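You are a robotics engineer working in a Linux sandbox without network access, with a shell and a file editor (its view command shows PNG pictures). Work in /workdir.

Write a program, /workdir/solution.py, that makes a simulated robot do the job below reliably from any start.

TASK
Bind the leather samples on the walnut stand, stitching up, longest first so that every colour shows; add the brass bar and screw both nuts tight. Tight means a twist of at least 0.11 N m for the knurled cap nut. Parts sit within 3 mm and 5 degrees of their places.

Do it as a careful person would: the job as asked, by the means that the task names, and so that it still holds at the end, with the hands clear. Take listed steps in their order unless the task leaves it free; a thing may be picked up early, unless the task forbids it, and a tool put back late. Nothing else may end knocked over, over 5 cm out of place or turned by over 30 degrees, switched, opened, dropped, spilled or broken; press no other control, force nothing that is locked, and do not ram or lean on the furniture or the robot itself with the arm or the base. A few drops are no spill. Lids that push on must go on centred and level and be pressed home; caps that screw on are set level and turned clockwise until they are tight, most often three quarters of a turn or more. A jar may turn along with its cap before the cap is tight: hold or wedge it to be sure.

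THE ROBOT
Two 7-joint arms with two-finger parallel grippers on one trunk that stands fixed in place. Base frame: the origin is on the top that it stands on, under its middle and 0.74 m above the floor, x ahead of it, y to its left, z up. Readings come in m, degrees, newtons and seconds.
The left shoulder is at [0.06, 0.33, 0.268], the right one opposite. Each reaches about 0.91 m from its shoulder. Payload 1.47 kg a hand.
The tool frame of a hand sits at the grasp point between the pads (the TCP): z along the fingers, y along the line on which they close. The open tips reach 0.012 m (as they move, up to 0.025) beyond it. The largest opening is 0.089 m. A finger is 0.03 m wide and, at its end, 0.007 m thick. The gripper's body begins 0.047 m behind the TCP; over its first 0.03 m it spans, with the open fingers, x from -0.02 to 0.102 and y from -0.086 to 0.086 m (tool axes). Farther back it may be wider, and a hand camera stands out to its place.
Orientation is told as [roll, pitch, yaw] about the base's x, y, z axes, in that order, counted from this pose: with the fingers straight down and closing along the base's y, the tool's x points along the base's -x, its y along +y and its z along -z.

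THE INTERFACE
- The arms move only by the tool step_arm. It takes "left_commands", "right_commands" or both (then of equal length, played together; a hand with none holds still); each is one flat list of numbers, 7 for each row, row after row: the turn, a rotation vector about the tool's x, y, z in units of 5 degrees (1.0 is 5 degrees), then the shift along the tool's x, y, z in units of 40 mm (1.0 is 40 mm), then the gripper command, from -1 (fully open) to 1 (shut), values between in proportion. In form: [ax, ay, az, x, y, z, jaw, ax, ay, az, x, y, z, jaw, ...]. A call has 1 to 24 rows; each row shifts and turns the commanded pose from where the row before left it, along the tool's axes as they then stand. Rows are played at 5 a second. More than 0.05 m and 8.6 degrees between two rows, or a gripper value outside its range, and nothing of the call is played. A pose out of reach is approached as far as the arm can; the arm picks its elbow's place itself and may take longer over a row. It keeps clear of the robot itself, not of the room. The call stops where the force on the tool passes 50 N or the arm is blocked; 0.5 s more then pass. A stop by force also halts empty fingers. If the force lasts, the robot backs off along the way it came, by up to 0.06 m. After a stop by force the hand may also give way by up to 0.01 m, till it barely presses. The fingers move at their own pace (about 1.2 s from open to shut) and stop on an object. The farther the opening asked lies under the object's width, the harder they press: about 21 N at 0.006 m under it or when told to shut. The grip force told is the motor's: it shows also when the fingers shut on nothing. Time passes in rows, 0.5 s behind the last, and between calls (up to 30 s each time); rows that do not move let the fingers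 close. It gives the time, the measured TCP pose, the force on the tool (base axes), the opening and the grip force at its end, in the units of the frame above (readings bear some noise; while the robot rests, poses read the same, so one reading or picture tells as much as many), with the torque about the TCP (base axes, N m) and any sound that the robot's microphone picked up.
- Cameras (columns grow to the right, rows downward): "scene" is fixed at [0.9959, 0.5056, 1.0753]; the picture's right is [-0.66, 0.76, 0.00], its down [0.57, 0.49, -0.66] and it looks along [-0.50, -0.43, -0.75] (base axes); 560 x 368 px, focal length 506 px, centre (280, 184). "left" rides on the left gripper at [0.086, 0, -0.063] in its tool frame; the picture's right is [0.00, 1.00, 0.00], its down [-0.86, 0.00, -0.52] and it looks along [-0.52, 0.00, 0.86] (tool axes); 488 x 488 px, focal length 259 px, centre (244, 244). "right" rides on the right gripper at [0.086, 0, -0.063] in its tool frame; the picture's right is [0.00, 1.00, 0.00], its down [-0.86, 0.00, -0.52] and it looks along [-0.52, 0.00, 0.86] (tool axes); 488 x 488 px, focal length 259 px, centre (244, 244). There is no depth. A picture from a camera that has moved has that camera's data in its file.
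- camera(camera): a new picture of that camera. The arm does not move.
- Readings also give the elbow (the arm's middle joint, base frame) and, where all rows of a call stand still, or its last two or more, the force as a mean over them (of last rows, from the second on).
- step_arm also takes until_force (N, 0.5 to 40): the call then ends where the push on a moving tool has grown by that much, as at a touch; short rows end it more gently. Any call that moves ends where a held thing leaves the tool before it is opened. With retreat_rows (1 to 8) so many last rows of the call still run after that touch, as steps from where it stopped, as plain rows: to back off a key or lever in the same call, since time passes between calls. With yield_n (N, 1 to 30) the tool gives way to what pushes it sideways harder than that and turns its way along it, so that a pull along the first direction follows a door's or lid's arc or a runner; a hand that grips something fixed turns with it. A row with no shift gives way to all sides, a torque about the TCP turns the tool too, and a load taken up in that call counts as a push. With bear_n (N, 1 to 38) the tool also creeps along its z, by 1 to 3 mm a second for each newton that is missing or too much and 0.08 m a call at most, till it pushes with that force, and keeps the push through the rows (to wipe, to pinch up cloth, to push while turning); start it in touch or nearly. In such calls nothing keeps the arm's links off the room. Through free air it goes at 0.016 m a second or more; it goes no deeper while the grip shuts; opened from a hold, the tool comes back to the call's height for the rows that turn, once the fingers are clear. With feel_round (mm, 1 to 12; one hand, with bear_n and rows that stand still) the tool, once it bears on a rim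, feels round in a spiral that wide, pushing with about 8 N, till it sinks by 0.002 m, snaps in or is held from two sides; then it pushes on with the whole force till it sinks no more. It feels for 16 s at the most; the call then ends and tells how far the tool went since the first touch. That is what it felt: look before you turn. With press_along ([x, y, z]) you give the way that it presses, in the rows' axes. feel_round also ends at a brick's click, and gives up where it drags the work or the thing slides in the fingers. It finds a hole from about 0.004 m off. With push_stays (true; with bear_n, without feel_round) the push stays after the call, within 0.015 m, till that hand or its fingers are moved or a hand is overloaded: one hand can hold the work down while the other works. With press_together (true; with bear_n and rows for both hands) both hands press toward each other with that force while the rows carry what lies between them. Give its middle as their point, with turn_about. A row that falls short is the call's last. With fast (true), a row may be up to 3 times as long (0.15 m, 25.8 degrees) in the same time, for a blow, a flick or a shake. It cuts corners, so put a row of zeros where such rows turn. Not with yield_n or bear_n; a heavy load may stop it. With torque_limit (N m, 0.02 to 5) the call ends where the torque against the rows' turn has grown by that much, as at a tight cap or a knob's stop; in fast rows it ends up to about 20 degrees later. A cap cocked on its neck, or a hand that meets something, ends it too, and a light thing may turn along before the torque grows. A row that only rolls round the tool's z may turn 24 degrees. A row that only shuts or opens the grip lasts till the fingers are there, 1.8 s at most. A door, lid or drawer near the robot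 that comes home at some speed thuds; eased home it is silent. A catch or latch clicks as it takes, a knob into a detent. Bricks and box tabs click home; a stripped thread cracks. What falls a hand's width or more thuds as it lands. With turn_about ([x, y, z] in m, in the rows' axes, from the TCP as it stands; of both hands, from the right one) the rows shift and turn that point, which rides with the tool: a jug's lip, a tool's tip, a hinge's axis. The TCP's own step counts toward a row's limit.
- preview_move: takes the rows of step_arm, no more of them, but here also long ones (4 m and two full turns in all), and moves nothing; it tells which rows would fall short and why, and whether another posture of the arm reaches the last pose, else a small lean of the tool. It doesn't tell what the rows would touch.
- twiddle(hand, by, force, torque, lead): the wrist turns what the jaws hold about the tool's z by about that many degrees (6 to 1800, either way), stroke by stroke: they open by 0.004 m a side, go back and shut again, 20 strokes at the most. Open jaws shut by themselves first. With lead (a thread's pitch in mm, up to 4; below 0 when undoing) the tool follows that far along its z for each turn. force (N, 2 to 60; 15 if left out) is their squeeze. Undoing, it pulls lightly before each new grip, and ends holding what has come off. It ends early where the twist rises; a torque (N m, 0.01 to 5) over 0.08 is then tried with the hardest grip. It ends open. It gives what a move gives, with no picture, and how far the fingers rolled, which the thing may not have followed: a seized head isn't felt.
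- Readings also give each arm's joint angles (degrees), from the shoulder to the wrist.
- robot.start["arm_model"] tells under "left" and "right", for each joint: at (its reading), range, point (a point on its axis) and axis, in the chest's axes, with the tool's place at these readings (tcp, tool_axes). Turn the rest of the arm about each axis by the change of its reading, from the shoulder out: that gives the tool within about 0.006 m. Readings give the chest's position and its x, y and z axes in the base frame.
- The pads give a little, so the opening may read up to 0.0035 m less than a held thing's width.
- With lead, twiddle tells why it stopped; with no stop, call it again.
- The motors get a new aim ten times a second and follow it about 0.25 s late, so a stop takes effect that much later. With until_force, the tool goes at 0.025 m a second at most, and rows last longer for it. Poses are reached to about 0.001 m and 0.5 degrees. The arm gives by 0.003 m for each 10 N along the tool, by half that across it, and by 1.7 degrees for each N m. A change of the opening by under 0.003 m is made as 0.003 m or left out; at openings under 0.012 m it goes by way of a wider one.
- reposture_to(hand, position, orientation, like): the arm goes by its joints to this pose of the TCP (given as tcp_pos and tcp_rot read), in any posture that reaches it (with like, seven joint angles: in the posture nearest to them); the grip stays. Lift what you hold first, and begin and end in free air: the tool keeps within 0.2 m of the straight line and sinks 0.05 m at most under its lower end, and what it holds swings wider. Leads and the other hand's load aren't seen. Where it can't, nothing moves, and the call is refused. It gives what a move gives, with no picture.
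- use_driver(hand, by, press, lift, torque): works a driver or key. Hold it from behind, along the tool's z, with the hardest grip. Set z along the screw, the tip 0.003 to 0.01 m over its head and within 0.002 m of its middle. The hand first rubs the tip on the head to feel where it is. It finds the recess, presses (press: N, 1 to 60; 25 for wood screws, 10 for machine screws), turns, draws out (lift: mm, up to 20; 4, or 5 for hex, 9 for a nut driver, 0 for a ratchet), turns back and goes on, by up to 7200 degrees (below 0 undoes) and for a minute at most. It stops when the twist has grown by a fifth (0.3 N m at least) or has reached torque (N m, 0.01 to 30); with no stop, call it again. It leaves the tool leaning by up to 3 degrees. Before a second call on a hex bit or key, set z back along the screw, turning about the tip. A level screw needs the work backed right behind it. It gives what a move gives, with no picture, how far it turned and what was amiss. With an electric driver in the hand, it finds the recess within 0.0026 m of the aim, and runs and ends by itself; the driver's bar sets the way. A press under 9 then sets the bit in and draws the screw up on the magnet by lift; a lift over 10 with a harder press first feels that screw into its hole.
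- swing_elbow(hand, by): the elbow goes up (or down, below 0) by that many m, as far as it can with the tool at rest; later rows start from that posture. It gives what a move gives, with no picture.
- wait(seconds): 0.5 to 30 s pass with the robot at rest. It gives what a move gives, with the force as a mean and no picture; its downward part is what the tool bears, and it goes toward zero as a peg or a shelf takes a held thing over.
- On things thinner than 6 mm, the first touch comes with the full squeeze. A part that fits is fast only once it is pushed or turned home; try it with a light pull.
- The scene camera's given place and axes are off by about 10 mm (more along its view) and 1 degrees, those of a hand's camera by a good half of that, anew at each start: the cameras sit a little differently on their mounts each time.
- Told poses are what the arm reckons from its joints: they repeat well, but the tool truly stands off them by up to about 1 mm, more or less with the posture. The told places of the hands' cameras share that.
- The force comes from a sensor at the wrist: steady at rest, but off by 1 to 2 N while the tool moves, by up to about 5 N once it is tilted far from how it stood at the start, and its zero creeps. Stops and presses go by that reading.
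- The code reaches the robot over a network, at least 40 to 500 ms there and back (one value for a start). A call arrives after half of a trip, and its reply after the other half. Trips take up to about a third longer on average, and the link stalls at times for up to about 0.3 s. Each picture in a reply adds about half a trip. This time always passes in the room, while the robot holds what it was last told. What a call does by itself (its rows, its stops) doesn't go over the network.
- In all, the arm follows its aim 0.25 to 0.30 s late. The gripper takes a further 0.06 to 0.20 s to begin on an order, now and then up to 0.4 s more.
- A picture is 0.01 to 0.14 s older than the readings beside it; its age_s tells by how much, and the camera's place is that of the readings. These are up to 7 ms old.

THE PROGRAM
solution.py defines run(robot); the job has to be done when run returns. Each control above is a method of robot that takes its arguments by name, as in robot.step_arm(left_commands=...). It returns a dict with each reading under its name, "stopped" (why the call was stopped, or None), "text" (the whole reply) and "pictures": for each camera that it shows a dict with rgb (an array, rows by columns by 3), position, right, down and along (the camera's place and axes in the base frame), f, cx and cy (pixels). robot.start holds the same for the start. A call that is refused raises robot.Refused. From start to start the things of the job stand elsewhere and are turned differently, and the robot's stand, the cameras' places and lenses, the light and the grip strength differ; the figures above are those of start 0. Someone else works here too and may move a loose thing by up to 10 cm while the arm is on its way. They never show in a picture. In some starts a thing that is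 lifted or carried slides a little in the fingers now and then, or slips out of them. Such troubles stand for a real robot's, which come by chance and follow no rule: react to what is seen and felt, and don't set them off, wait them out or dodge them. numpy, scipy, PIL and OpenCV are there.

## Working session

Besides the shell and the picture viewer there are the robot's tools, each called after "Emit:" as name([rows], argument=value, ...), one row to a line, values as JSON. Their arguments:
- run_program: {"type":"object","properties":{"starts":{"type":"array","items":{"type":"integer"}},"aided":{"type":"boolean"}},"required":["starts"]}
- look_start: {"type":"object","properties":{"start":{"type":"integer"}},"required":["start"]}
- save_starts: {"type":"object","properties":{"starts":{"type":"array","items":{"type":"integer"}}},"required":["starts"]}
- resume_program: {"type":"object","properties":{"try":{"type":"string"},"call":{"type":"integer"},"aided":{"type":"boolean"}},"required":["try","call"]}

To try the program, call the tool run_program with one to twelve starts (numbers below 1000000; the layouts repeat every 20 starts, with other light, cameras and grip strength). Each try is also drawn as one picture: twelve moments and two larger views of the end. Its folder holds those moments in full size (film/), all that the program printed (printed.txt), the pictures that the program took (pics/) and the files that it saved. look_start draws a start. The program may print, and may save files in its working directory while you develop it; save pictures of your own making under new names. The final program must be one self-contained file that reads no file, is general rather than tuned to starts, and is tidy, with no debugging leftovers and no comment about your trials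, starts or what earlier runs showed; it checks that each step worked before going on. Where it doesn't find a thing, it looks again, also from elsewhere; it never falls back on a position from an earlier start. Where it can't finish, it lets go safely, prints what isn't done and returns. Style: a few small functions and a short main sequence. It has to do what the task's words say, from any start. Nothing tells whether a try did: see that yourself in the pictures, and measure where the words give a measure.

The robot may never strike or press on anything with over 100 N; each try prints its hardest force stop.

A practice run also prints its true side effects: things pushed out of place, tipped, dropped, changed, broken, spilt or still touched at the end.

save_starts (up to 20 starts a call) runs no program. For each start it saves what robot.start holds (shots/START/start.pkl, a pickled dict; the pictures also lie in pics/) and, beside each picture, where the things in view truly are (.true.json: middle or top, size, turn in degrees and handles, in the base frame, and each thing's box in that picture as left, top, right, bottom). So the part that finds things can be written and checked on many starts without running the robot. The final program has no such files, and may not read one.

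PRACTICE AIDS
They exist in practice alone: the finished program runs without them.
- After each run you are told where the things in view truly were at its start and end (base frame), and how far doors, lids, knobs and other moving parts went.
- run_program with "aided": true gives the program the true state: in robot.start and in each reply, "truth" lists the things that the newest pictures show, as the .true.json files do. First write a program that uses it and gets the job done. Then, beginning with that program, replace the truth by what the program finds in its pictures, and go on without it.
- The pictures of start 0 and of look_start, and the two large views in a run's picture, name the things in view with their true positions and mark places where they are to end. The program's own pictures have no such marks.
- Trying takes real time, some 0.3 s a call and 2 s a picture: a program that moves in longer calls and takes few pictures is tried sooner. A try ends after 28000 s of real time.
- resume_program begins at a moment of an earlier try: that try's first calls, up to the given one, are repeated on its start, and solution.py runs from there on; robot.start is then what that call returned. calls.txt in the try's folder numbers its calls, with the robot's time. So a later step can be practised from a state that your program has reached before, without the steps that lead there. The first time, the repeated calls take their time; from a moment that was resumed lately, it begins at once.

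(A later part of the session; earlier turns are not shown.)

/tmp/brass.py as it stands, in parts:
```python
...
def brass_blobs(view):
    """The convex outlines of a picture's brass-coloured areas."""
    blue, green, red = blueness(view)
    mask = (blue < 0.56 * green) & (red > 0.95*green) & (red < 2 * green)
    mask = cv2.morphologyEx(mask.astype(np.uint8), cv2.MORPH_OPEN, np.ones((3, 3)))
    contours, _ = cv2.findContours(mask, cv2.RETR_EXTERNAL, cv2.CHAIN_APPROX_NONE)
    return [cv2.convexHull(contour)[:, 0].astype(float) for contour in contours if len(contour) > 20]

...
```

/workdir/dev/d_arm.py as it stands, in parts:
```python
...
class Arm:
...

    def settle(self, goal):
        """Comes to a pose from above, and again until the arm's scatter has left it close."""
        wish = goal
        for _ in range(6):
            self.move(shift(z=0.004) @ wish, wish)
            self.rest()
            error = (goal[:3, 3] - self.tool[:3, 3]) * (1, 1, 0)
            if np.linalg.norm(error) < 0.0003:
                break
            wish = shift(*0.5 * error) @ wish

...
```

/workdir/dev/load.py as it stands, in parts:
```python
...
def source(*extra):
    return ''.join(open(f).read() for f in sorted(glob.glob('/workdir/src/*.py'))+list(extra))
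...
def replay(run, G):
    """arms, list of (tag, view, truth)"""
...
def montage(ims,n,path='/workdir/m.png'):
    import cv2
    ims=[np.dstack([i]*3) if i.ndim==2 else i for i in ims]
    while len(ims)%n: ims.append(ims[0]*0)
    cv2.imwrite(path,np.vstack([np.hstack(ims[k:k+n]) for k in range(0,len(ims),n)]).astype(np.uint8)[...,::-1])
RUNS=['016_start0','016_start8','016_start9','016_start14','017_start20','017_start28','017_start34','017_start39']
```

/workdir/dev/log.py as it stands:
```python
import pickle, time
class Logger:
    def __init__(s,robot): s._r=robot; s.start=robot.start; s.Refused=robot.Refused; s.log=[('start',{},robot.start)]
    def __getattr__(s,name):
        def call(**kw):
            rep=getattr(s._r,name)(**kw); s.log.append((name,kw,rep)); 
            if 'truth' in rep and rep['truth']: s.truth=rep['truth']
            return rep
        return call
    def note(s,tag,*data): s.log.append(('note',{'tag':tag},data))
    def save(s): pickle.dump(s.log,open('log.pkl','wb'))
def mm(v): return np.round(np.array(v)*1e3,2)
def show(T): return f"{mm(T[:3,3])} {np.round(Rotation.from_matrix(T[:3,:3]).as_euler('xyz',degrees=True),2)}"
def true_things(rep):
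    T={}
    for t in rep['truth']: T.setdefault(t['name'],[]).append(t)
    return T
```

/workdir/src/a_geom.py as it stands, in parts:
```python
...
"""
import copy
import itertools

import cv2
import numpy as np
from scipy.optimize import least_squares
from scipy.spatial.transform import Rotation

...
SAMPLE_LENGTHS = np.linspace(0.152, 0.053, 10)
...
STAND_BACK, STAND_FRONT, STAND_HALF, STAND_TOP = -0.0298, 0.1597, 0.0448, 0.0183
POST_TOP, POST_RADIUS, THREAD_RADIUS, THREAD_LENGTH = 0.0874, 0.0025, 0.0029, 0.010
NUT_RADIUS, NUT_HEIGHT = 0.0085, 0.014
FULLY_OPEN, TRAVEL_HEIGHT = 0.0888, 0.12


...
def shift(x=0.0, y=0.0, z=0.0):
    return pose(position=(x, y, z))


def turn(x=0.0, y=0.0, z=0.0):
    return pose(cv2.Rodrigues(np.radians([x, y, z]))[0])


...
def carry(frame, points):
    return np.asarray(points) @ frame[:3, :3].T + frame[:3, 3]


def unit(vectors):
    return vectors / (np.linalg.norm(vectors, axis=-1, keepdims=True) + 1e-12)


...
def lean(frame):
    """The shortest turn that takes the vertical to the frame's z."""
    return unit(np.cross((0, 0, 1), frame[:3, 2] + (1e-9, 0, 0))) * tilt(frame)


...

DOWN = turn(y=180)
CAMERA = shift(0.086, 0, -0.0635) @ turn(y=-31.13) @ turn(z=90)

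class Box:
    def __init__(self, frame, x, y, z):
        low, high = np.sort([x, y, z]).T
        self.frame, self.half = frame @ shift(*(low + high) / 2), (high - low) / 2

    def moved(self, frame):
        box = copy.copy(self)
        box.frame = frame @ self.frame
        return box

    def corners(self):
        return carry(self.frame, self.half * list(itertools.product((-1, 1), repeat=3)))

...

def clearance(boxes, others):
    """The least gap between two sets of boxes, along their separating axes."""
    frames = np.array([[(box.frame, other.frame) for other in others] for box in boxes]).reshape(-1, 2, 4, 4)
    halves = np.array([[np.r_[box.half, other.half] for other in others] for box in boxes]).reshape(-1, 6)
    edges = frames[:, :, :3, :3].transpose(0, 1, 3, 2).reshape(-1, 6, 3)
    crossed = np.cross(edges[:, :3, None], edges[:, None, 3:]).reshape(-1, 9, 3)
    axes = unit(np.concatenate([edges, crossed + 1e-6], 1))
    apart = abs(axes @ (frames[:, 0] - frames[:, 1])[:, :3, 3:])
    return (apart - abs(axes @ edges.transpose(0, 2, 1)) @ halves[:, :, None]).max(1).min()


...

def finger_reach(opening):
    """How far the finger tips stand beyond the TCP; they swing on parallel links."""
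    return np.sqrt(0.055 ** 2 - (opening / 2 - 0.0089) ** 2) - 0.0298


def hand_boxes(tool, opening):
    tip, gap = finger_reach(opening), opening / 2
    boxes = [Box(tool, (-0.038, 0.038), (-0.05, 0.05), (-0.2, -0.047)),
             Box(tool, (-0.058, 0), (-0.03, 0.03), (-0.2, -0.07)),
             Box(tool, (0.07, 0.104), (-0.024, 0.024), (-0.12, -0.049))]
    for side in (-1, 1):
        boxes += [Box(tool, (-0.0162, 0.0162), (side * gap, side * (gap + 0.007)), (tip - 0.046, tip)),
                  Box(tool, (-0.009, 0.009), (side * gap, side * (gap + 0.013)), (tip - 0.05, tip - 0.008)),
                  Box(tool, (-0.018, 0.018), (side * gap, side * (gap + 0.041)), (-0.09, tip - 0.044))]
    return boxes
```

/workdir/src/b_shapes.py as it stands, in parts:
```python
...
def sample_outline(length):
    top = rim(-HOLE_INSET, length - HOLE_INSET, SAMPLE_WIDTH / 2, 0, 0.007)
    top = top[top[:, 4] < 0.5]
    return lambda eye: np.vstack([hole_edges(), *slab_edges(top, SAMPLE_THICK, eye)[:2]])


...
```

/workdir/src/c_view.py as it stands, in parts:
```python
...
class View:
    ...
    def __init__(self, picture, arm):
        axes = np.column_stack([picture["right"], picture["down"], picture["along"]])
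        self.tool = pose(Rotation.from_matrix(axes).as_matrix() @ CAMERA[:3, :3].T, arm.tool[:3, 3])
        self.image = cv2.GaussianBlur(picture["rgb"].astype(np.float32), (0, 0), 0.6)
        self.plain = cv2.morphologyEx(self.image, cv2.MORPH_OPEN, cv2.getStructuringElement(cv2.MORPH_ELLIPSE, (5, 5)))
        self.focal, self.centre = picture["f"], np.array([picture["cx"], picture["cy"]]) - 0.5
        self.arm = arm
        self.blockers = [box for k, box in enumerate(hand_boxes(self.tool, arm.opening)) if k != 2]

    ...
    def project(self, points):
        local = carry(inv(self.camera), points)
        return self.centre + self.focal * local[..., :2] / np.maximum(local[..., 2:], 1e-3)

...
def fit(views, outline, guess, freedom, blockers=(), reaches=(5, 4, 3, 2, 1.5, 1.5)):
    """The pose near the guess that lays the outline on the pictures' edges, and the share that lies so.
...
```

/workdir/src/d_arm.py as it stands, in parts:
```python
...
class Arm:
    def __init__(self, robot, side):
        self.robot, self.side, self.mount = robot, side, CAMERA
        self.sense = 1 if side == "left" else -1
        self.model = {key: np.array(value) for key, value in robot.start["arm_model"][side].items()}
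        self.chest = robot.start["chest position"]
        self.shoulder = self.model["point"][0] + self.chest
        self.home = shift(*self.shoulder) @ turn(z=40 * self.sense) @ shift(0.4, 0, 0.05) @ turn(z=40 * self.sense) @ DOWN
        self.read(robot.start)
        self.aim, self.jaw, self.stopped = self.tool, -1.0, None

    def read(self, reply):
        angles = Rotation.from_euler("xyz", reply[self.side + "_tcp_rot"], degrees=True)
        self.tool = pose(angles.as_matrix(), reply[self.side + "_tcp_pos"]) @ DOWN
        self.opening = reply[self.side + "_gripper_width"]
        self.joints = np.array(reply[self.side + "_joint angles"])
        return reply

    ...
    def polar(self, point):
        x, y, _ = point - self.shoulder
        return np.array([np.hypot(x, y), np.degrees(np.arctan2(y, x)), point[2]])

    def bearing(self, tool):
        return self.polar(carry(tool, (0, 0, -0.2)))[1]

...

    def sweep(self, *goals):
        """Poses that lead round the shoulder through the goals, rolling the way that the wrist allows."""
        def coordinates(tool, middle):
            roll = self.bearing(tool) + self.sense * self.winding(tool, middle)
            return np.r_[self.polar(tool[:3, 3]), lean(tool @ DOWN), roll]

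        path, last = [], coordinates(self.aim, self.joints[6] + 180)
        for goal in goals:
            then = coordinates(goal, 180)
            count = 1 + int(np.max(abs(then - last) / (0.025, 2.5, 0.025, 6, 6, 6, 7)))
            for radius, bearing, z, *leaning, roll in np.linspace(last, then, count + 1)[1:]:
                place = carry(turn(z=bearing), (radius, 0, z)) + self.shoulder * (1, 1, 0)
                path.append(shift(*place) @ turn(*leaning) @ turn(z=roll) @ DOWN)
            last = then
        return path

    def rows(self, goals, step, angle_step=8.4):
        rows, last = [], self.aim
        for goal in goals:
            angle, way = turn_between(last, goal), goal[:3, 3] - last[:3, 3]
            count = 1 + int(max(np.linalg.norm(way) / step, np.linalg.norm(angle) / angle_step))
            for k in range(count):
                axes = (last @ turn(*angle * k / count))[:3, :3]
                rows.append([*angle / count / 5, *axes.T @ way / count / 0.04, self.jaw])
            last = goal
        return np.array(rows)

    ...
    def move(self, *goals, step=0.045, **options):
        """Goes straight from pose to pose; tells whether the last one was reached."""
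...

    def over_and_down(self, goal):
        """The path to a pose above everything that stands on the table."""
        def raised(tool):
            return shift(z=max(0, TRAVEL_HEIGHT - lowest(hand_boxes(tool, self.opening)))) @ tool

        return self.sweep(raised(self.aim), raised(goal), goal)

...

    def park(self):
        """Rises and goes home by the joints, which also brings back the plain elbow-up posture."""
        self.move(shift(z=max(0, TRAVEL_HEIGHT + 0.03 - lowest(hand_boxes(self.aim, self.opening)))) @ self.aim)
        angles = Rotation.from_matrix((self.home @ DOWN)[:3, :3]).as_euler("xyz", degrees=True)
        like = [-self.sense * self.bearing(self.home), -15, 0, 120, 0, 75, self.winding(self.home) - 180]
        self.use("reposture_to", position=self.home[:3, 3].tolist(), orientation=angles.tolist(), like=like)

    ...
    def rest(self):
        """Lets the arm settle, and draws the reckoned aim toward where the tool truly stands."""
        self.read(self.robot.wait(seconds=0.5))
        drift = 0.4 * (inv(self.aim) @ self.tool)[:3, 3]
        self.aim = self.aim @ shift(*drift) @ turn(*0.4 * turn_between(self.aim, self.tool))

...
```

```bash
cd /workdir && ls runs; for r in 011 012 013 014; do for d in runs/${r}_*; do echo == $d; cut -c1-420 $d/printed.txt | head -48; done; done; python3 -c "import cv2,scipy,numpy;print(cv2.__version__,scipy.__version__,numpy.__version__)"
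```

```text
002_start1
003_start0
003_start2
004_start1
005_start8
006_start13
006_start4
006_start9
007_start0
007_start2
008_start13
008_start2
009_start2
010_start2
011_start2
012_start2
013_start2
014_start2
015_start14
015_start9
016_start0
016_start14
016_start8
016_start9
017_start20
017_start28
017_start34
017_start39
== runs/011_start2
[0.467, -0.001, 0.007]
nut 0.0172 [-0.1  0.2  0.1]
nut 0.0172 [0.4 0.2 0.5]
 touch False [ 6.000e-02 -1.771e+01  8.150e+01] [-0.   -0.1  -0.18] [0.2 0.3 0.2]
426.2 [-0.06, -0.03, 0.01] 0.0269 [-0.2  0.5  0.1] ['fingers rolled: 900.0', 'strokes: 7']
[ -0.4  -17.33  79.5 ] [ 0.   -0.5  -0.68]
[[0.27, 0.053, 0.044, 97.0, 0], [0.488, 0.169, 0.007, 18.0, 0], [0.207, 0.027, 0.087, -100.0, 0]]
489.9 [-0.03, 0.01, 0.01] 0.026 [ 0.1  0.3 -0.1] ['fingers rolled: 900.0', 'strokes: 7']
[-1.000e-02 -1.711e+01  7.720e+01] [ 0.7  -0.7  -0.58]
[[0.269, 0.053, 0.044, 97.0, 0], [0.488, 0.169, 0.007, 18.0, 0], [0.207, 0.027, 0.085, 79.0, 0]]
527.7 [-0.01, 0.01, 0.0] 0.0265 [ 0.1  0.2 -0.1] ['fingers rolled: 348.0', 'strokes: 5', 'stopped: the twist at the wrist rose to the torque asked for']
[ -0.71 -17.82  76.  ] [-0.4  -0.6  60.92]
[[0.269, 0.053, 0.044, 96.0, 0], [0.488, 0.169, 0.007, 18.0, 0], [0.207, 0.028, 0.084, 79.0, 0]]
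[0.488, 0.169, 0.007]
nut 0.0172 [0.1 0.5 0.2]
nut 0.0172 [0.3 0.  0.2]
 touch False [ 0.34 17.28 86.4 ] [-0.1  -0.1  -0.08] [0.2 0.5 0. ]
582.0 [-0.07, 0.06, 0.0] 0.0 [0.4 0.5 0.2] ['fingers rolled: 90.0', 'strokes: 2', 'stopped: the grip shut on nothing']
[-0.39 17.67 83.8 ] [-0.   -0.3  89.62]
[[0.269, 0.053, 0.044, 96.0, 0], [0.23, 0.052, 0.077, 100.0, 88], [0.207, 0.028, 0.084, 79.0, 0]]
== runs/012_start2
stand [204.62  44.3    0.82] [0.   0.   6.88] 0.8701298701298701 [[0.269, 0.053, 0.044, 96.0, 0], [0.488, 0.169, 0.007, 18.0, 0], [0.207, 0.028, 0.084, 79.0, 0]]
nut 0.0172 [0.  0.1 0. ]
nut 0.0172 [0.4 0.3 0. ]
 touch 0 0 [ 0.33  0.41 81.78] [0.3 0.2 0.3] [0.2 0.1 0.3]
 touch 1 0 [ 0.9  -0.88 86.28] [0.4 0.6 0.9] [0.3 0.5 0.4]
 touch -1 0 [-1.41  0.24 82.18] [ 0.2 -0.2 -0.1] [ 0.2 -0.1 -0.2]
 touch 0 1 [-0.16  0.82 86.58] [0.2 0.3 0.6] [0.1 0.4 0.4]
 touch 0 -1 [ 0.15 -0.81 86.78] [0.3 0.2 0.8] [0.2 0.3 0.6]
 touch 2 0 [ 1.76  0.16 86.48] [0.1 0.2 0.7] [0.  0.3 0.5]
 touch 0 2 [-7.000e-02  2.080e+00  8.608e+01] [0.  0.4 0.8] [0.  0.6 0.7]
619.9 ['stopped in row 2 (left hand): it sank and bears again, or is held from two sides; the commanded pose is now the measured one'] stopped in row 2 (left hand): it sank and bears again, or is held from two sides; the commanded pose is now the measured one [-0.21  2.39 81.28] [0.2 0.1 0.8]
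[[0.266, 0.054, 0.044, 96.0, 0], [0.201, 0.065, 0.09, 34.0, 19], [0.203, 0.029, 0.084, 79.0, 0]]
683.4 0.0269 ['fingers rolled: 990.0', 'strokes: 7']
[-2.2  20.18 77.49] [  0.7   -0.9  -90.87]
[[0.266, 0.054, 0.044, 96.0, 0], [0.199, 0.065, 0.087, 133.0, 0], [0.203, 0.029, 0.084, 79.0, 0]]
745.2 0.026 ['fingers rolled: 900.0', 'strokes: 6']
[-2.11 19.68 73.59] [  1.    -0.7  -91.67]
[[0.266, 0.054, 0.044, 96.0, 0], [0.199, 0.065, 0.085, -49.0, 0], [0.203, 0.029, 0.084, 79.0, 0]]
-86.1 [0.01, 0.0, 0.01] 28.1 []
-87.6 [-0.01, -0.01, -0.01] 28.1 []
-89.1 [0.0, 0.0, 0.0] 27.9 []
-90.5 [0.0, 0.01, 0.01] 27.7 []
-92.0 [0.0, 0.0, 0.01] 28.1 []
-93.7 [0.0, 0.0, 0.0] 28.1 []
-94.9 [0.0, 0.0, 0.0] 28.4 []
-96.4 [-0.01, -0.01, -0.01] 27.7 []
-97.9 [0.02, 0.02, 0.01] 27.8 []
-99.6 [0.0, 0.0, 0.01] 28.1 []
-101.1 [0.0, 0.01, 0.01] 28.3 []
-102.6 [-0.01, 0.0, 0.01] 27.7 []
-104.2 [0.01, 0.01, 0.01] 28.4 []
-105.4 [0.03, 0.02, 0.03] 27.9 []
stand [201.23  45.86   0.63] [0.   0.   6.53] 0.8 [[0.266, 0.054, 0.044, 96.0, 0], [0.199, 0.065, 0.085, -69.0, 0], [0.203, 0.029, 0.084, 79.0, 0]]
== runs/013_start2
True None -40.2
-42.1 [0.02, 0.02] [ 3.1 -3.3  0.6]  []
-44.0 [0.01, 0.01] [ 3.7 -2.5  0.6]  []
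-46.1 [0.02, 0.02] [ 3.4 -2.4  0.6]  []
-48.0 [0.01, 0.01] [ 3.2 -2.9  0.6] [96.0, -177.0, 79.0] []
-49.9 [0.02, 0.02] [ 2.8 -3.2  0.5]  []
-52.0 [0.02, 0.02] [ 2.9 -0.4  0.8]  []
-53.9 [0.02, 0.01] [ 3.2 -0.5  0.7]  []
-55.8 [0.02, 0.02] [ 3.4 -0.1  0.6] [96.0, 175.0, 79.0] []
-58.1 [0.02, 0.02] [3.4 0.1 0.5]  []
-60.0 [0.02, 0.02] [3.7 0.6 0.4]  []
-61.9 [0.02, 0.02] [3.2 0.3 0.3]  []
-64.0 [0.02, 0.02] [3.  0.1 0.4] [96.0, 166.0, 79.0] []
-66.0 [0.02, 0.01] [2.8 0.1 0.4]  []
-67.9 [0.02, 0.01] [3.2 0.3 0.7]  []
-70.0 [0.02, 0.02] [3.3 0.5 0.9]  []
-71.9 [0.01, 0.01] [3.3 0.1 0.9] [96.0, 159.0, 79.0] []
[[0.266, 0.054, 0.044, 96.0, 0], [0.199, 0.065, 0.084, 159.0, 0], [0.203, 0.029, 0.084, 79.0, 0]]
8.7 [0.04, 0.03] [ 0.6 -3.1  0.6]  []
7.8 [0.07, 0.06] [0.8 0.2 0.8]  []
6.9 [0.06, 0.07] [0.2 0.5 0.4]  []
5.9 [0.09, 0.05] [0.7 1.2 1. ] [96.0, 158.0, 79.0] []
5.0 [0.08, 0.1] [0.1 1.3 1. ]  []
4.1 [0.09, 0.08] [0.6 1.3 1. ]  []
2.8 [0.08, 0.09] [0.2 1.3 0.8]  []
1.9 [0.11, 0.09] [0.4 0.8 0.9] [96.0, 158.0, 78.0] []
1.1 [0.09, 0.1] [ 0.4 -0.2  0.3]  []
-0.1 [0.11, 0.11] [0.3 1.2 1. ]  []
-1.0 [0.09, 0.04] [ 0.8 -0.4  0.5]  []
-1.9 [0.08, 0.11] [0.4 1.7 1.1] [96.0, 158.0, 77.0] []
-3.1 [0.11, 0.07] [ 0.5 -0.3  0.3]  []
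-4.0 [0.09, 0.06] [0.5 1.3 1.5]  []
-4.8 [0.11, 0.08] [3.5 0.2 0.5]  []
-6.1 [0.11, 0.07] [ 0.4 -0.1  0.4] [96.0, 158.0, 76.0] []
[[0.266, 0.054, 0.044, 96.0, 0], [0.199, 0.065, 0.084, 158.0, 0], [0.203, 0.029, 0.084, 76.0, 0]]
[[0.266, 0.054, 0.044, 96.0, 0], [0.199, 0.065, 0.084, 158.0, 0], [0.203, 0.029, 0.084, 76.0, 0]]
== runs/014_start2
0.15 970.8 ['fingers rolled: 203.0', 'strokes: 5', 'stopped: the twist at the wrist rose to the torque asked for'] [199.1  64.4 105.8] 35 
     [[0.266, 0.054, 0.044, 96.0], [0.201, 0.047, 0.073, -84.0], [0.199, 0.065, 0.084, -59.0], [0.203, 0.03, 0.084, 76.0]]
0.15 984.9 ['fingers rolled: 21.0', 'strokes: 2', 'stopped: the twist at the wrist rose to the torque asked for'] [199.   64.7 105.6] 12 
     [[0.266, 0.054, 0.044, 96.0], [0.201, 0.047, 0.073, -84.0], [0.199, 0.065, 0.084, -59.0], [0.203, 0.03, 0.084, 76.0]]
0.2 1002.2 ['fingers rolled: 60.0', 'strokes: 3'] [199.4  64.3 105.6] -50 
     [[0.265, 0.054, 0.044, 96.0], [0.201, 0.047, 0.073, -84.0], [0.199, 0.065, 0.084, -59.0], [0.203, 0.03, 0.084, 76.0]]
0.25 1017.4 ['fingers rolled: 60.0', 'strokes: 2'] [199.5  64.6 104.7] -49 
     [[0.265, 0.054, 0.044, 96.0], [0.201, 0.047, 0.073, -84.0], [0.199, 0.065, 0.084, -59.0], [0.203, 0.03, 0.084, 76.0]]
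0.15 1034.8 ['fingers rolled: 1.0', 'strokes: 2', 'stopped: the twist at the wrist rose to the torque asked for'] [202.9  28.5 106.5] 2 
     [[0.265, 0.054, 0.044, 96.0], [0.201, 0.047, 0.073, -84.0], [0.199, 0.065, 0.084, -59.0], [0.203, 0.03, 0.084, 76.0]]
0.2 1051.2 ['fingers rolled: 60.0', 'strokes: 2'] [203.   28.6 106. ] -18 
     [[0.265, 0.054, 0.044, 96.0], [0.201, 0.047, 0.073, -84.0], [0.199, 0.065, 0.084, -59.0], [0.203, 0.03, 0.084, 75.0]]
0.25 1066.1 ['fingers rolled: 60.0', 'strokes: 2'] [202.9  28.6 105.5] -17 
     [[0.265, 0.054, 0.044, 96.0], [0.201, 0.047, 0.073, -84.0], [0.199, 0.065, 0.084, -59.0], [0.203, 0.03, 0.084, 75.0]]
0.3 1080.7 ['fingers rolled: 60.0', 'strokes: 2'] [202.6  28.7 105. ] -16 
     [[0.265, 0.054, 0.044, 96.0], [0.201, 0.047, 0.073, -84.0], [0.199, 0.065, 0.084, -59.0], [0.203, 0.03, 0.084, 75.0]]
0.4 1095.3 ['fingers rolled: 60.0', 'strokes: 2'] [202.2  29.  104.3] -15 
     [[0.265, 0.054, 0.044, 96.0], [0.201, 0.047, 0.073, -84.0], [0.199, 0.066, 0.084, -59.0], [0.203, 0.03, 0.084, 75.0]]
0.6 1110.2 ['fingers rolled: 60.0', 'strokes: 2'] [201.9  29.1 104.1] -14 
     [[0.265, 0.054, 0.044, 96.0], [0.201, 0.047, 0.073, -84.0], [0.199, 0.066, 0.084, -59.0], [0.203, 0.03, 0.084, 75.0]]
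4.12.0 1.16.1 2.3.5
```

```bash
cd /workdir && for d in runs/005_start8 runs/006_start4 runs/008_start2; do echo == $d; ls $d; cut -c1-200 $d/printed.txt | head -24; done; cat runs/016_start8/printed.txt | head; sed -n 1,6p runs/008_start2/calls.txt
```

```text
== runs/005_start8
calls.txt
film
film.png
log.pkl
pics
printed.txt
solution.py
left t 1.5 err mm [ 0.2 -0.6 -0.4] deg [0.  0.1 0. ] w 0.0888 F [-0.2  0.4  0.2] q [57.2, -6.3, -9.0, 112.0, -0.9, 74.3, -131.5] []
right t 3.0 err mm [-0.5 -0.1  0.5] deg [ 0.1 -0.2  0.1] w 0.0888 F [-0.5  0.  -0.3] q [82.4, -42.3, -57.3, 120.4, -34.8, 86.4, -144.2] []
right t 6.0 err mm [ 22.4 -34.4   7.7] deg [ 9.73  9.72 21.07] w 0.0888 F [0.2 0.4 0.1] q [104.3, -115.9, -50.7, 145.3, -65.8, 94.2, -175.3] []
right t 7.7 err mm [-0.5  0.2 -0.4] deg [0.   0.1  0.02] w 0.0888 F [-0.4  0.3 -0.1] q [99.7, -101.4, -62.1, 157.9, -68.7, 71.7, -166.5] []
left t 11.3 err mm [ 0.2  0.4 -0.3] deg [ 0.1  0.1 -0.1] w 0.0641 F [-0.2  0.2  0.3] q [50.8, -6.6, -3.0, 112.3, -0.4, 74.1, -41.9] []
right t 13.7 err mm [ 0.2 -0.5  0.8] deg [ 0.06 -0.21  0.04] w 0.0888 F [-0.1 -0.1  0.2] q [96.5, -103.3, -56.7, 151.1, -60.9, 78.3, -175.1] []
right t 16.9 err mm [1.  0.4 0.7] deg [0.  0.  0.2] w 0.0888 F [-0.1  0.   0.2] q [90.4, -62.8, -51.3, 126.0, -44.9, 100.5, -129.4] []
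left t 20.1 err mm [-0.2  0.4 -0.3] deg [-0.2 -0.2  0.3] w 0.0888 F [ 0.1 -0.2  0. ] q [56.1, -33.9, -25.0, 132.6, -14.1, 79.0, -142.7] []
PREVIEW left [0.162, 0.309, 0.04] {'stopped': None, 'left hand would fall short': "row 1 (row 1: the arm would meet the robot's body; short by 0.105 m and 0.0 degrees; no clear posture reaches the las
left hand would fall short: row 1 (row 1: the arm would meet the robot's body; short by 0.105 m and 0.0 degrees; no clear posture reaches the last pose from here)
PREVIEW left [0.177, 0.392, 0.04] {'stopped': None, 'left hand would fall short': 'row 1 (row 1: joint 2, 7 at its end (1 is at the shoulder); short by 0.17 m and 73.0 degrees; no clear posture reache
left hand would fall short: row 1 (row 1: joint 2, 7 at its end (1 is at the shoulder); short by 0.17 m and 73.0 degrees; no clear posture reaches the last pose from here; it does with the tool turned
PREVIEW left [0.0, 0.05, 0.1] {'stopped': None, 'left hand would fall short': "row 1 (row 1: the arm would meet the robot's body; short by 0.038 m and 0.0 degrees; no clear posture reaches the last po
left hand would fall short: row 1 (row 1: the arm would meet the robot's body; short by 0.038 m and 0.0 degrees; no clear posture reaches the last pose from here)
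PREVIEW left [0.3, 0.1, 0.1] {'stopped': None, 'every row is in reach': '', 'pictures': {}}
every row is in reach
PREVIEW right [0.017, 0.256, 0.04] {'stopped': None, 'right hand would fall short': 'row 1 (row 1: the arm would meet the other arm; short by 0.062 m and 8.0 degrees; no clear posture reaches the last
right hand would fall short: row 1 (row 1: the arm would meet the other arm; short by 0.062 m and 8.0 degrees; no clear posture reaches the last pose from here)
PREVIEW right [0.054, 0.087, 0.04] {'stopped': None, 'right hand would fall short': "row 1 (row 1: the arm would meet the robot's body; short by 0.015 m and 5.0 degrees; no clear posture reaches the l
right hand would fall short: row 1 (row 1: the arm would meet the robot's body; short by 0.015 m and 5.0 degrees; no clear posture reaches the last pose from here; it does with the tool turned by [-21
PREVIEW right [0.0, 0.0, 0.2] {'stopped': None, 'right hand would fall short': "row 1 (row 1: the arm would meet the robot's body; short by 0.062 m and 11.0 degrees; no clear posture reaches the last 
right hand would fall short: row 1 (row 1: the arm would meet the robot's body; short by 0.062 m and 11.0 degrees; no clear posture reaches the last pose from here)
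left t 26.8 err mm [ 0.7 -0.8  0.9] deg [ 0.1 -0.3 -0.3] w 0.0888 F [0.2 0.4 0.2] q [24.7, -37.6, 20.9, 143.9, 13.3, 72.6, 27.7] []
left t 29.0 err mm [-0.4  0.1 -0.1] deg [0.1 0.3 0.3] w 0.0888 F [-0.1  0.1  0. ] q [34.2, -36.7, 13.4, 144.8, 8.4, 71.0, -8.0] []
== runs/006_start4
calls.txt
film
film.png
log.pkl
pics
printed.txt
solution.py
== runs/008_start2
calls.txt
film
film.png
log.pkl
pics
printed.txt
solution.py
stand [205.33  43.55   0.62] [ 0.   -0.    7.19] 0.7820299500831946
MOUNT [[0.011799363028676818, -0.8566103961187939, -0.5158288517457331, 0.093247521032484], [0.9998762220384557, 0.004738387343315458, 0.015002942627696657, -0.004224227594206476], [-0.010407479724829
black leather sample [169.6  245.94  21.62] [0.01 0.27 0.46] 0.79
 lift 0.0536 None
 held [-54.75   0.19 -15.77] [-0.1  -0.2  -0.14] -> [-54.71  -0.45 -15.92] [0.03 0.12 0.4 ] 0.66
 stand [205.75  43.12   0.98] [ 0.   -0.    7.26] 0.67
 down True [ 0.13 -0.32 86.11] [ 0.13 -0.19  0.04]
 seat [ 0.37 -0.88 24.81] [ 0.03 -0.18  0.04] 0.0233 [ 0.1 -0.1 -0.4] True
 lies [ 0.16 -0.89 21.57] [-0.16  0.34 -1.27] 0.38
red leather sample [163.85 -61.51  21.94] [0.26 0.47 0.36] 0.8
 lift 0.054 None
 held [-54.88   0.07 -15.76] [-0.    0.1  -0.04] -> [-54.36  -0.32 -16.06] [0.16 0.38 0.26] 0.73
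 stand [205.86  43.16   0.85] [0.   0.   7.35] 0.6
 down True [-5.100e-01  8.000e-02  8.661e+01] [-0.14  0.18 -0.19]
 seat [-0.34 -0.14 28.91] [-0.14  0.18 -0.19] 0.028300000000000002 [-0.1 -0.1  0.3] True
 lies [ 0.51  1.38 21.02] [0.06 1.04 0.26] 0.53
blue leather sample [ 163.6  -225.22   21.98] [-0.55  0.56  0.32] 0.78
 lift 0.054 None
 held [-51.8    0.26 -16.02] [ 0.1   0.   -0.18] -> [-51.59  -0.2  -16.11] [0.09 0.47 0.16] 0.78
 stand [205.38  43.31   1.01] [0.   0.   7.31] 0.73
 down True [-7.000e-02 -4.600e-01  8.721e+01] [-0.01  0.17  0.35]
 seat [-0.05 -0.09 33.8 ] [-0.11  0.27  0.35] 0.033299999999999996 [ 0.1  0.3 -0.3] True
 lies [ 0.8  -0.35 27.76] [-0.16  1.12 -0.33] 0.51
brown leather sample [169.1  163.59  22.22] [-0.22  0.47  0.47] 0.9
[0.09, 0.164, 0.004] [('no view', 28)]
[0.177, 0.392, 0.007] [('r', 6, 25, 1.9), ('no view', 0)]
[0.443, 0.34, 0.015] [('r', 1, 10, 0.2), ('r', 1, 40, 0.2), ('no view', 0)]
1 2.0 s step_arm
2 3.1 s wait
3 3.1 s camera
4 4.2 s step_arm
5 5.2 s wait
6 5.3 s camera
```

```bash
cd /workdir && cat > /tmp/q1.py <<'E'
import sys; sys.path.insert(0,'/workdir/dev')
from load import *
exec(source('/workdir/dev/log.py'))
arms,V=replay('008_start2',globals())
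print(len(V))
ims=[cv2.resize(V[i][1].rgb[100:440,104:384],None,fx=1.4,fy=1.4,interpolation=cv2.INTER_CUBIC) for i in (4,5,14,17,23,26,31,32)]
montage(ims,4)
E
python3 /tmp/q1.py
```

```text
36
```

View /workdir/m.png

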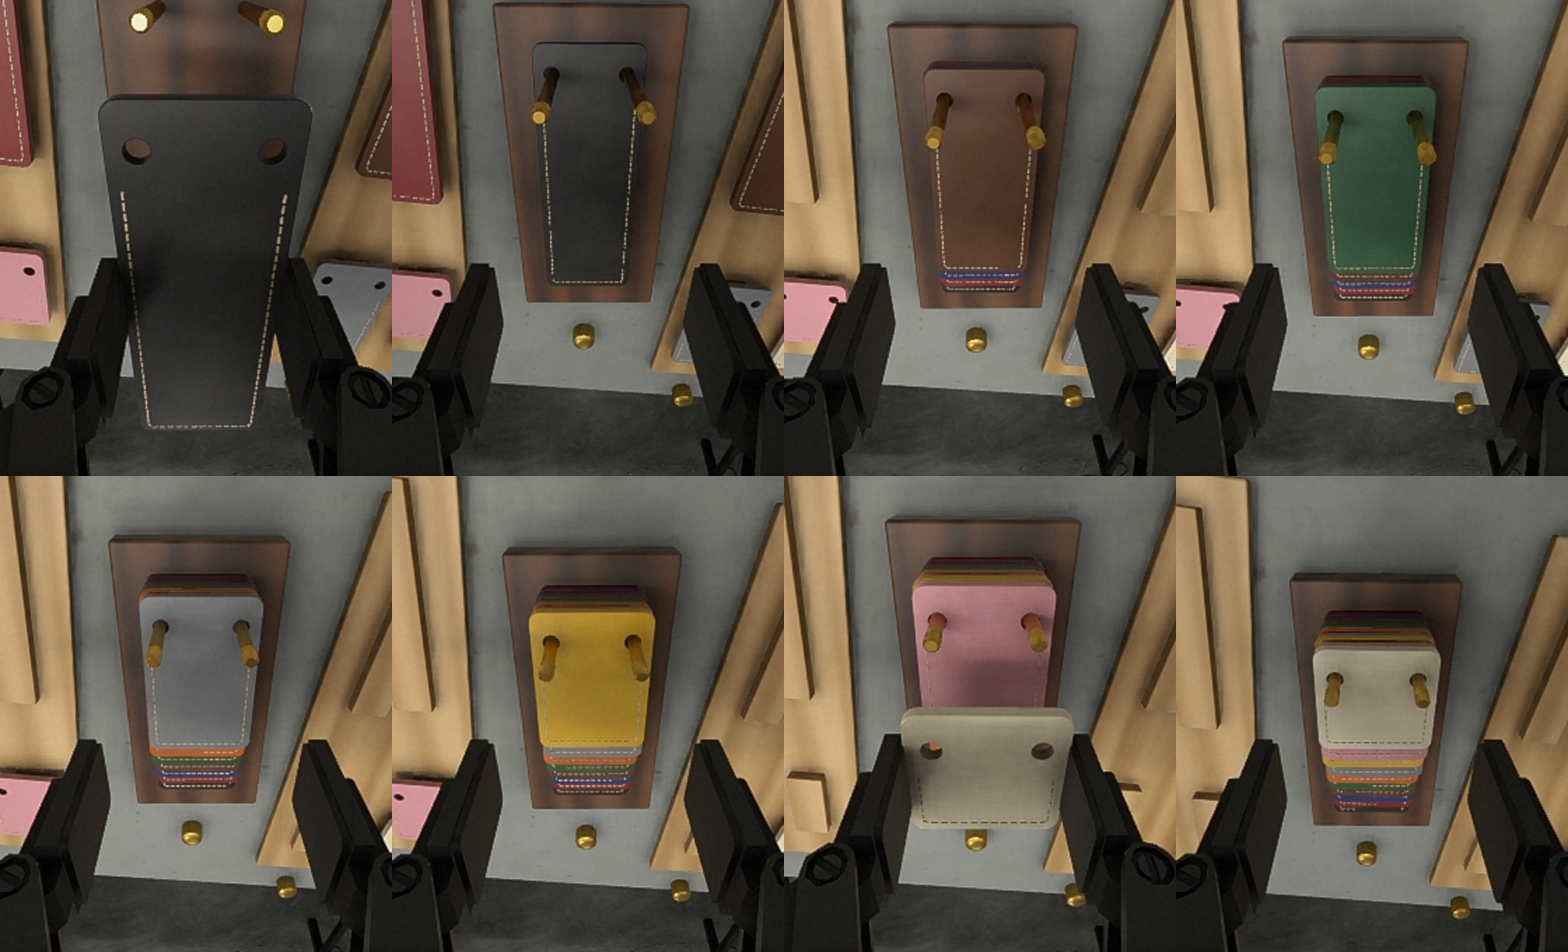

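```bash
cd /workdir && cat > /tmp/q2.py <<'E'
import sys; sys.path.insert(0,'/workdir/dev')
from load import *
exec(source('/workdir/dev/log.py'))
arms,V=replay('008_start2',globals())
arms['left'].mount=np.array([[0.011799363028676818, -0.8566103961187939, -0.5158288517457331, 0.093247521032484], [0.9998762220384557, 0.004738387343315458, 0.015002942627696657, -0.004224227594206476], [-0.01040747972482984, -0.5159420286685208, 0.8565602765825588, -0.07296808812149115], [0.0, 0.0, 0.0, 1.0]])
sl=shift(0.20538,0.04347,0.0009)@turn(z=7.18)
for k,L in enumerate(SAMPLE_LENGTHS):
  for what,v in (('pre',V[3+3*k][1]),('lies',V[5+3*k][1])):
    if what=='pre':
        t=[t for t in V[3+3*k][2] if 'leather' in t['name'] and abs(t['size'][1]-L)<0.002][0]
        f,q=fit([v],sample_outline(L),shift(*t['centre'][:2],0.021)@turn(z=t['yaw']-90)@shift(0.014-L/2),(2,2,3,.005,.005,.005))
    else: f=sl@shift(0,0,STAND_TOP+0.005*(k+1))
    xs=np.arange(0.013,L-0.02,0.0004); out=[]
    for side in(-1,1):
        ys=side*np.arange(0.016,0.0265,0.0005)
        P=np.array([[(x,y,0) for x in xs] for y in ys]); C=cv2.remap(v.rgb.astype(np.float32),v.project(carry(f,P)).astype(np.float32),None,cv2.INTER_LINEAR)
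        C=np.log(C+15); C=C-C.mean(1,keepdims=True); per=np.arange(0.0025,0.006,0.00005)
        A=np.linalg.norm(abs(np.einsum('yxc,px->ypc',C*np.hanning(len(xs))[:,None],np.exp(2j*np.pi*xs/per[:,None]))),axis=2)/len(xs)*4
        y,p=np.unravel_index(A.argmax(),A.shape); out.append(f"y {ys[y]*1e3:.1f} per {per[p]*1e3:.2f} amp {A[y,p]:.3f} inside {A[:8].max():.3f}")
    print(k,what,out)
E
python3 /tmp/q2.py
```

```text
0 pre ['y -23.0 per 3.65 amp 0.378 inside 0.012', 'y 23.0 per 3.65 amp 0.413 inside 0.016']
0 lies ['y -24.0 per 3.65 amp 0.304 inside 0.014', 'y 22.5 per 3.65 amp 0.374 inside 0.019']
1 pre ['y -23.0 per 3.65 amp 0.253 inside 0.010', 'y 23.0 per 3.65 amp 0.378 inside 0.015']
1 lies ['y -23.5 per 3.65 amp 0.258 inside 0.012', 'y 23.0 per 3.65 amp 0.264 inside 0.011']
2 pre ['y -23.5 per 3.65 amp 0.332 inside 0.015', 'y 23.5 per 3.65 amp 0.332 inside 0.015']
2 lies ['y -23.0 per 3.60 amp 0.248 inside 0.011', 'y 23.5 per 3.60 amp 0.306 inside 0.013']
3 pre ['y -23.0 per 3.65 amp 0.293 inside 0.013', 'y 23.0 per 3.65 amp 0.372 inside 0.013']
3 lies ['y -23.0 per 3.65 amp 0.264 inside 0.009', 'y 23.5 per 3.60 amp 0.314 inside 0.016']
4 pre ['y -23.0 per 3.65 amp 0.243 inside 0.013', 'y 23.0 per 3.60 amp 0.325 inside 0.018']
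4 lies ['y -23.0 per 3.65 amp 0.263 inside 0.011', 'y 23.5 per 3.60 amp 0.302 inside 0.012']
5 pre ['y -23.0 per 3.55 amp 0.101 inside 0.012', 'y 23.0 per 3.60 amp 0.158 inside 0.011']
5 lies ['y -23.0 per 3.65 amp 0.150 inside 0.017', 'y 23.0 per 3.60 amp 0.196 inside 0.013']
6 pre ['y -23.5 per 3.70 amp 0.107 inside 0.011', 'y 23.0 per 3.75 amp 0.105 inside 0.011']
6 lies ['y -23.0 per 3.70 amp 0.116 inside 0.017', 'y 23.5 per 3.70 amp 0.130 inside 0.008']
7 pre ['y -23.0 per 5.95 amp 0.087 inside 0.013', 'y 23.0 per 5.95 amp 0.108 inside 0.014']
7 lies ['y -23.5 per 3.80 amp 0.055 inside 0.014', 'y 23.0 per 5.35 amp 0.083 inside 0.013']
8 pre ['y -23.0 per 5.95 amp 0.049 inside 0.011', 'y 23.0 per 5.95 amp 0.056 inside 0.013']
8 lies ['y -23.5 per 4.00 amp 0.038 inside 0.029', 'y 23.0 per 4.00 amp 0.095 inside 0.018']
9 pre ['y -23.0 per 3.65 amp 0.160 inside 0.008', 'y 23.0 per 3.55 amp 0.115 inside 0.010']
9 lies ['y -22.5 per 3.70 amp 0.148 inside 0.017', 'y 23.0 per 3.75 amp 0.144 inside 0.016']
```

```bash
cd /workdir && python3 - <<'E'
import re
p='src/a_geom.py'; s=open(p).read()
s=s.replace("from scipy.optimize import least_squares\n","")
s=s.replace("import copy\nimport itertools\n","import copy\nimport functools\nimport itertools\n")
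s=s.replace("FULLY_OPEN, TRAVEL_HEIGHT = 0.0888, 0.12\n","FULLY_OPEN, FINGER_HALF = 0.0888, 0.0162\n")
a=s.index("def clearance"); b=s.index("def finger_reach")
s=s[:a]+'''def headroom(boxes, others, margin=0.0):
    """How far the boxes have to rise to stay clear of the others; below zero, how far they may sink."""
    frames = np.array([(box.frame, other.frame) for box in boxes for other in others])
    halves = np.array([(box.half, other.half) for box in boxes for other in others]).reshape(-1, 6, 1)
    edges = frames[:, :, :3, :3].transpose(0, 1, 3, 2).reshape(-1, 6, 3)
    crossed = np.cross(edges[:, :3, None], edges[:, None, 3:]).reshape(-1, 9, 3)
    axes = unit(np.concatenate([edges, crossed + (0, 0, 1e-9)], 1))
    apart, slope = axes @ (frames[:, 0] - frames[:, 1])[:, :3, 3:], axes[..., 2:]
    apart = np.where(abs(slope) < 1e-3, abs(apart), apart * np.sign(slope))
    overlap = abs(axes @ edges.transpose(0, 2, 1)) @ halves + margin - apart
    return (overlap / np.maximum(abs(slope), 1e-6)).min(1).max()


def lowest(boxes):
    return min(box.corners()[:, 2].min() for box in boxes)


'''+s[b:]
a=s.index("def hand_boxes"); b=s.index("# ----",a) if "# ----" in s[a:] else len(s)
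s=s[:a]+'''@functools.lru_cache
def hand_shape(opening):
    tip, gap = finger_reach(opening), opening / 2
    boxes = [Box(HERE, (0.07, 0.104), (-0.024, 0.024), (-0.12, -0.049)),
             Box(HERE, (-0.02, 0.04), (-0.052, 0.052), (-0.2, -0.047)),
             Box(HERE, (-0.04, 0), (-0.05, 0.05), (-0.2, -0.077)),
             Box(HERE, (-0.058, 0), (-0.03, 0.03), (-0.2, -0.077))]
    for side in (-1, 1):
        boxes += [Box(HERE, (-half, half), (side * gap, side * (gap + thick)), (tip - 0.1, tip - short))
                  for half, thick, short in ((FINGER_HALF, 0.007, 0), (0.009, 0.013, 0.008), (0.018, 0.03, 0.045), (0.018, 0.041, 0.06))]
    return boxes


def hand_boxes(tool, opening):
    """The hand as boxes, its camera first."""
    return [box.moved(tool) for box in hand_shape(opening)]


'''+s[b:]
s=s.replace("DOWN = turn(y=180)\n","HERE, DOWN = np.eye(4), turn(y=180)\n")
s=s.replace('''        low, high = np.sort([x, y, z]).T
        self.frame, self.half = frame @ shift(*(low + high) / 2), (high - low) / 2

    def moved(self, frame):
        box = copy.copy(self)
        box.frame = frame @ self.frame
        return box
''','''        low, high = np.sort([x, y, z]).T
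        self.frame, self.half = frame @ shift(*(low + high) / 2), (high - low) / 2

    def moved(self, frame, grown=0.0):
        box = copy.copy(self)
        box.frame, box.half = frame @ self.frame, self.half + grown
        return box
''')
open(p,'w').write(s)

p='src/c_view.py'; s=open(p).read()
s=s.replace("self.blockers = [box for k, box in enumerate(hand_boxes(self.tool, arm.opening)) if k != 2]","self.blockers = hand_boxes(self.tool, arm.opening)[1:]")
open(p,'w').write(s)

p='src/d_arm.py'; s=open(p).read()
a=s.index("    def sweep"); b=s.index("    def rows")
s=s[:a]+'''    def sweep(self, start, goal):
        """Poses that lead round the shoulder to the goal, rolling the way that the wrist allows."""
        def coordinates(tool):
            winding = self.winding(tool, self.joints[6] + 180 if tool is self.aim else 180)
            return np.r_[self.polar(tool[:3, 3]), lean(tool @ DOWN), self.bearing(tool) + self.sense * winding]

        first, last = coordinates(start), coordinates(goal)
        count = 2 + int(np.max(abs(last - first) / (0.025, 2.5, 0.025, 6, 6, 6, 7)))
        return [shift(*self.shoulder[:2]) @ turn(z=bearing) @ shift(radius, 0, z) @ turn(z=-bearing) @ turn(*leaning) @ turn(z=roll) @ DOWN
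                for radius, bearing, z, *leaning, roll in np.linspace(first, last, count)]

'''+s[b:]
a=s.index("    def over_and_down"); b=s.index("    def park")
s=s[:a]+'''    def settle(self, goal):
        self.move(goal)
        self.rest()
        self.move(goal)

    def lower(self, goal, force=3, step=0.002):
        """Goes gently toward the goal until it is there or touches something."""
        return self.move(goal, step=step, until_force=force)

'''+s[b:]
s=s.replace("max(0, TRAVEL_HEIGHT + 0.03 - lowest(","max(0, POST_TOP + 0.06 - lowest(")
s=s.replace("        self.aim, self.jaw, self.stopped = self.tool, -1.0, None\n","        self.aim, self.jaw, self.stopped = self.tool, -1.0, None\n        self.load, self.held = None, None\n")
open(p,'w').write(s)
E
cat > /tmp/q3.py <<'E'
import sys,time; sys.path.insert(0,'/workdir/dev')
from load import *
exec(source('/workdir/dev/log.py','/tmp/brass.py'))
cal=pickle.load(open('/workdir/dev/cal.pkl','rb'))
print(cal[RUNS[0]].keys())
ims=[]
for run in RUNS[:1]+RUNS[4:5]:
    arms,V=replay(run,globals())
    for s in arms: arms[s].mount=cal[run][s]
    for t,v,tr in V:
        if t!='survey': continue
        im=v.rgb.copy()
        for b in brass_blobs(v): cv2.polylines(im,[b.astype(np.int32)],True,(255,0,255))
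        ims.append(im)
montage(ims,4)
E
python3 /tmp/q3.py
```

```text
dict_keys(['left', 'right', 'stand', 'samples', 'boards'])
```

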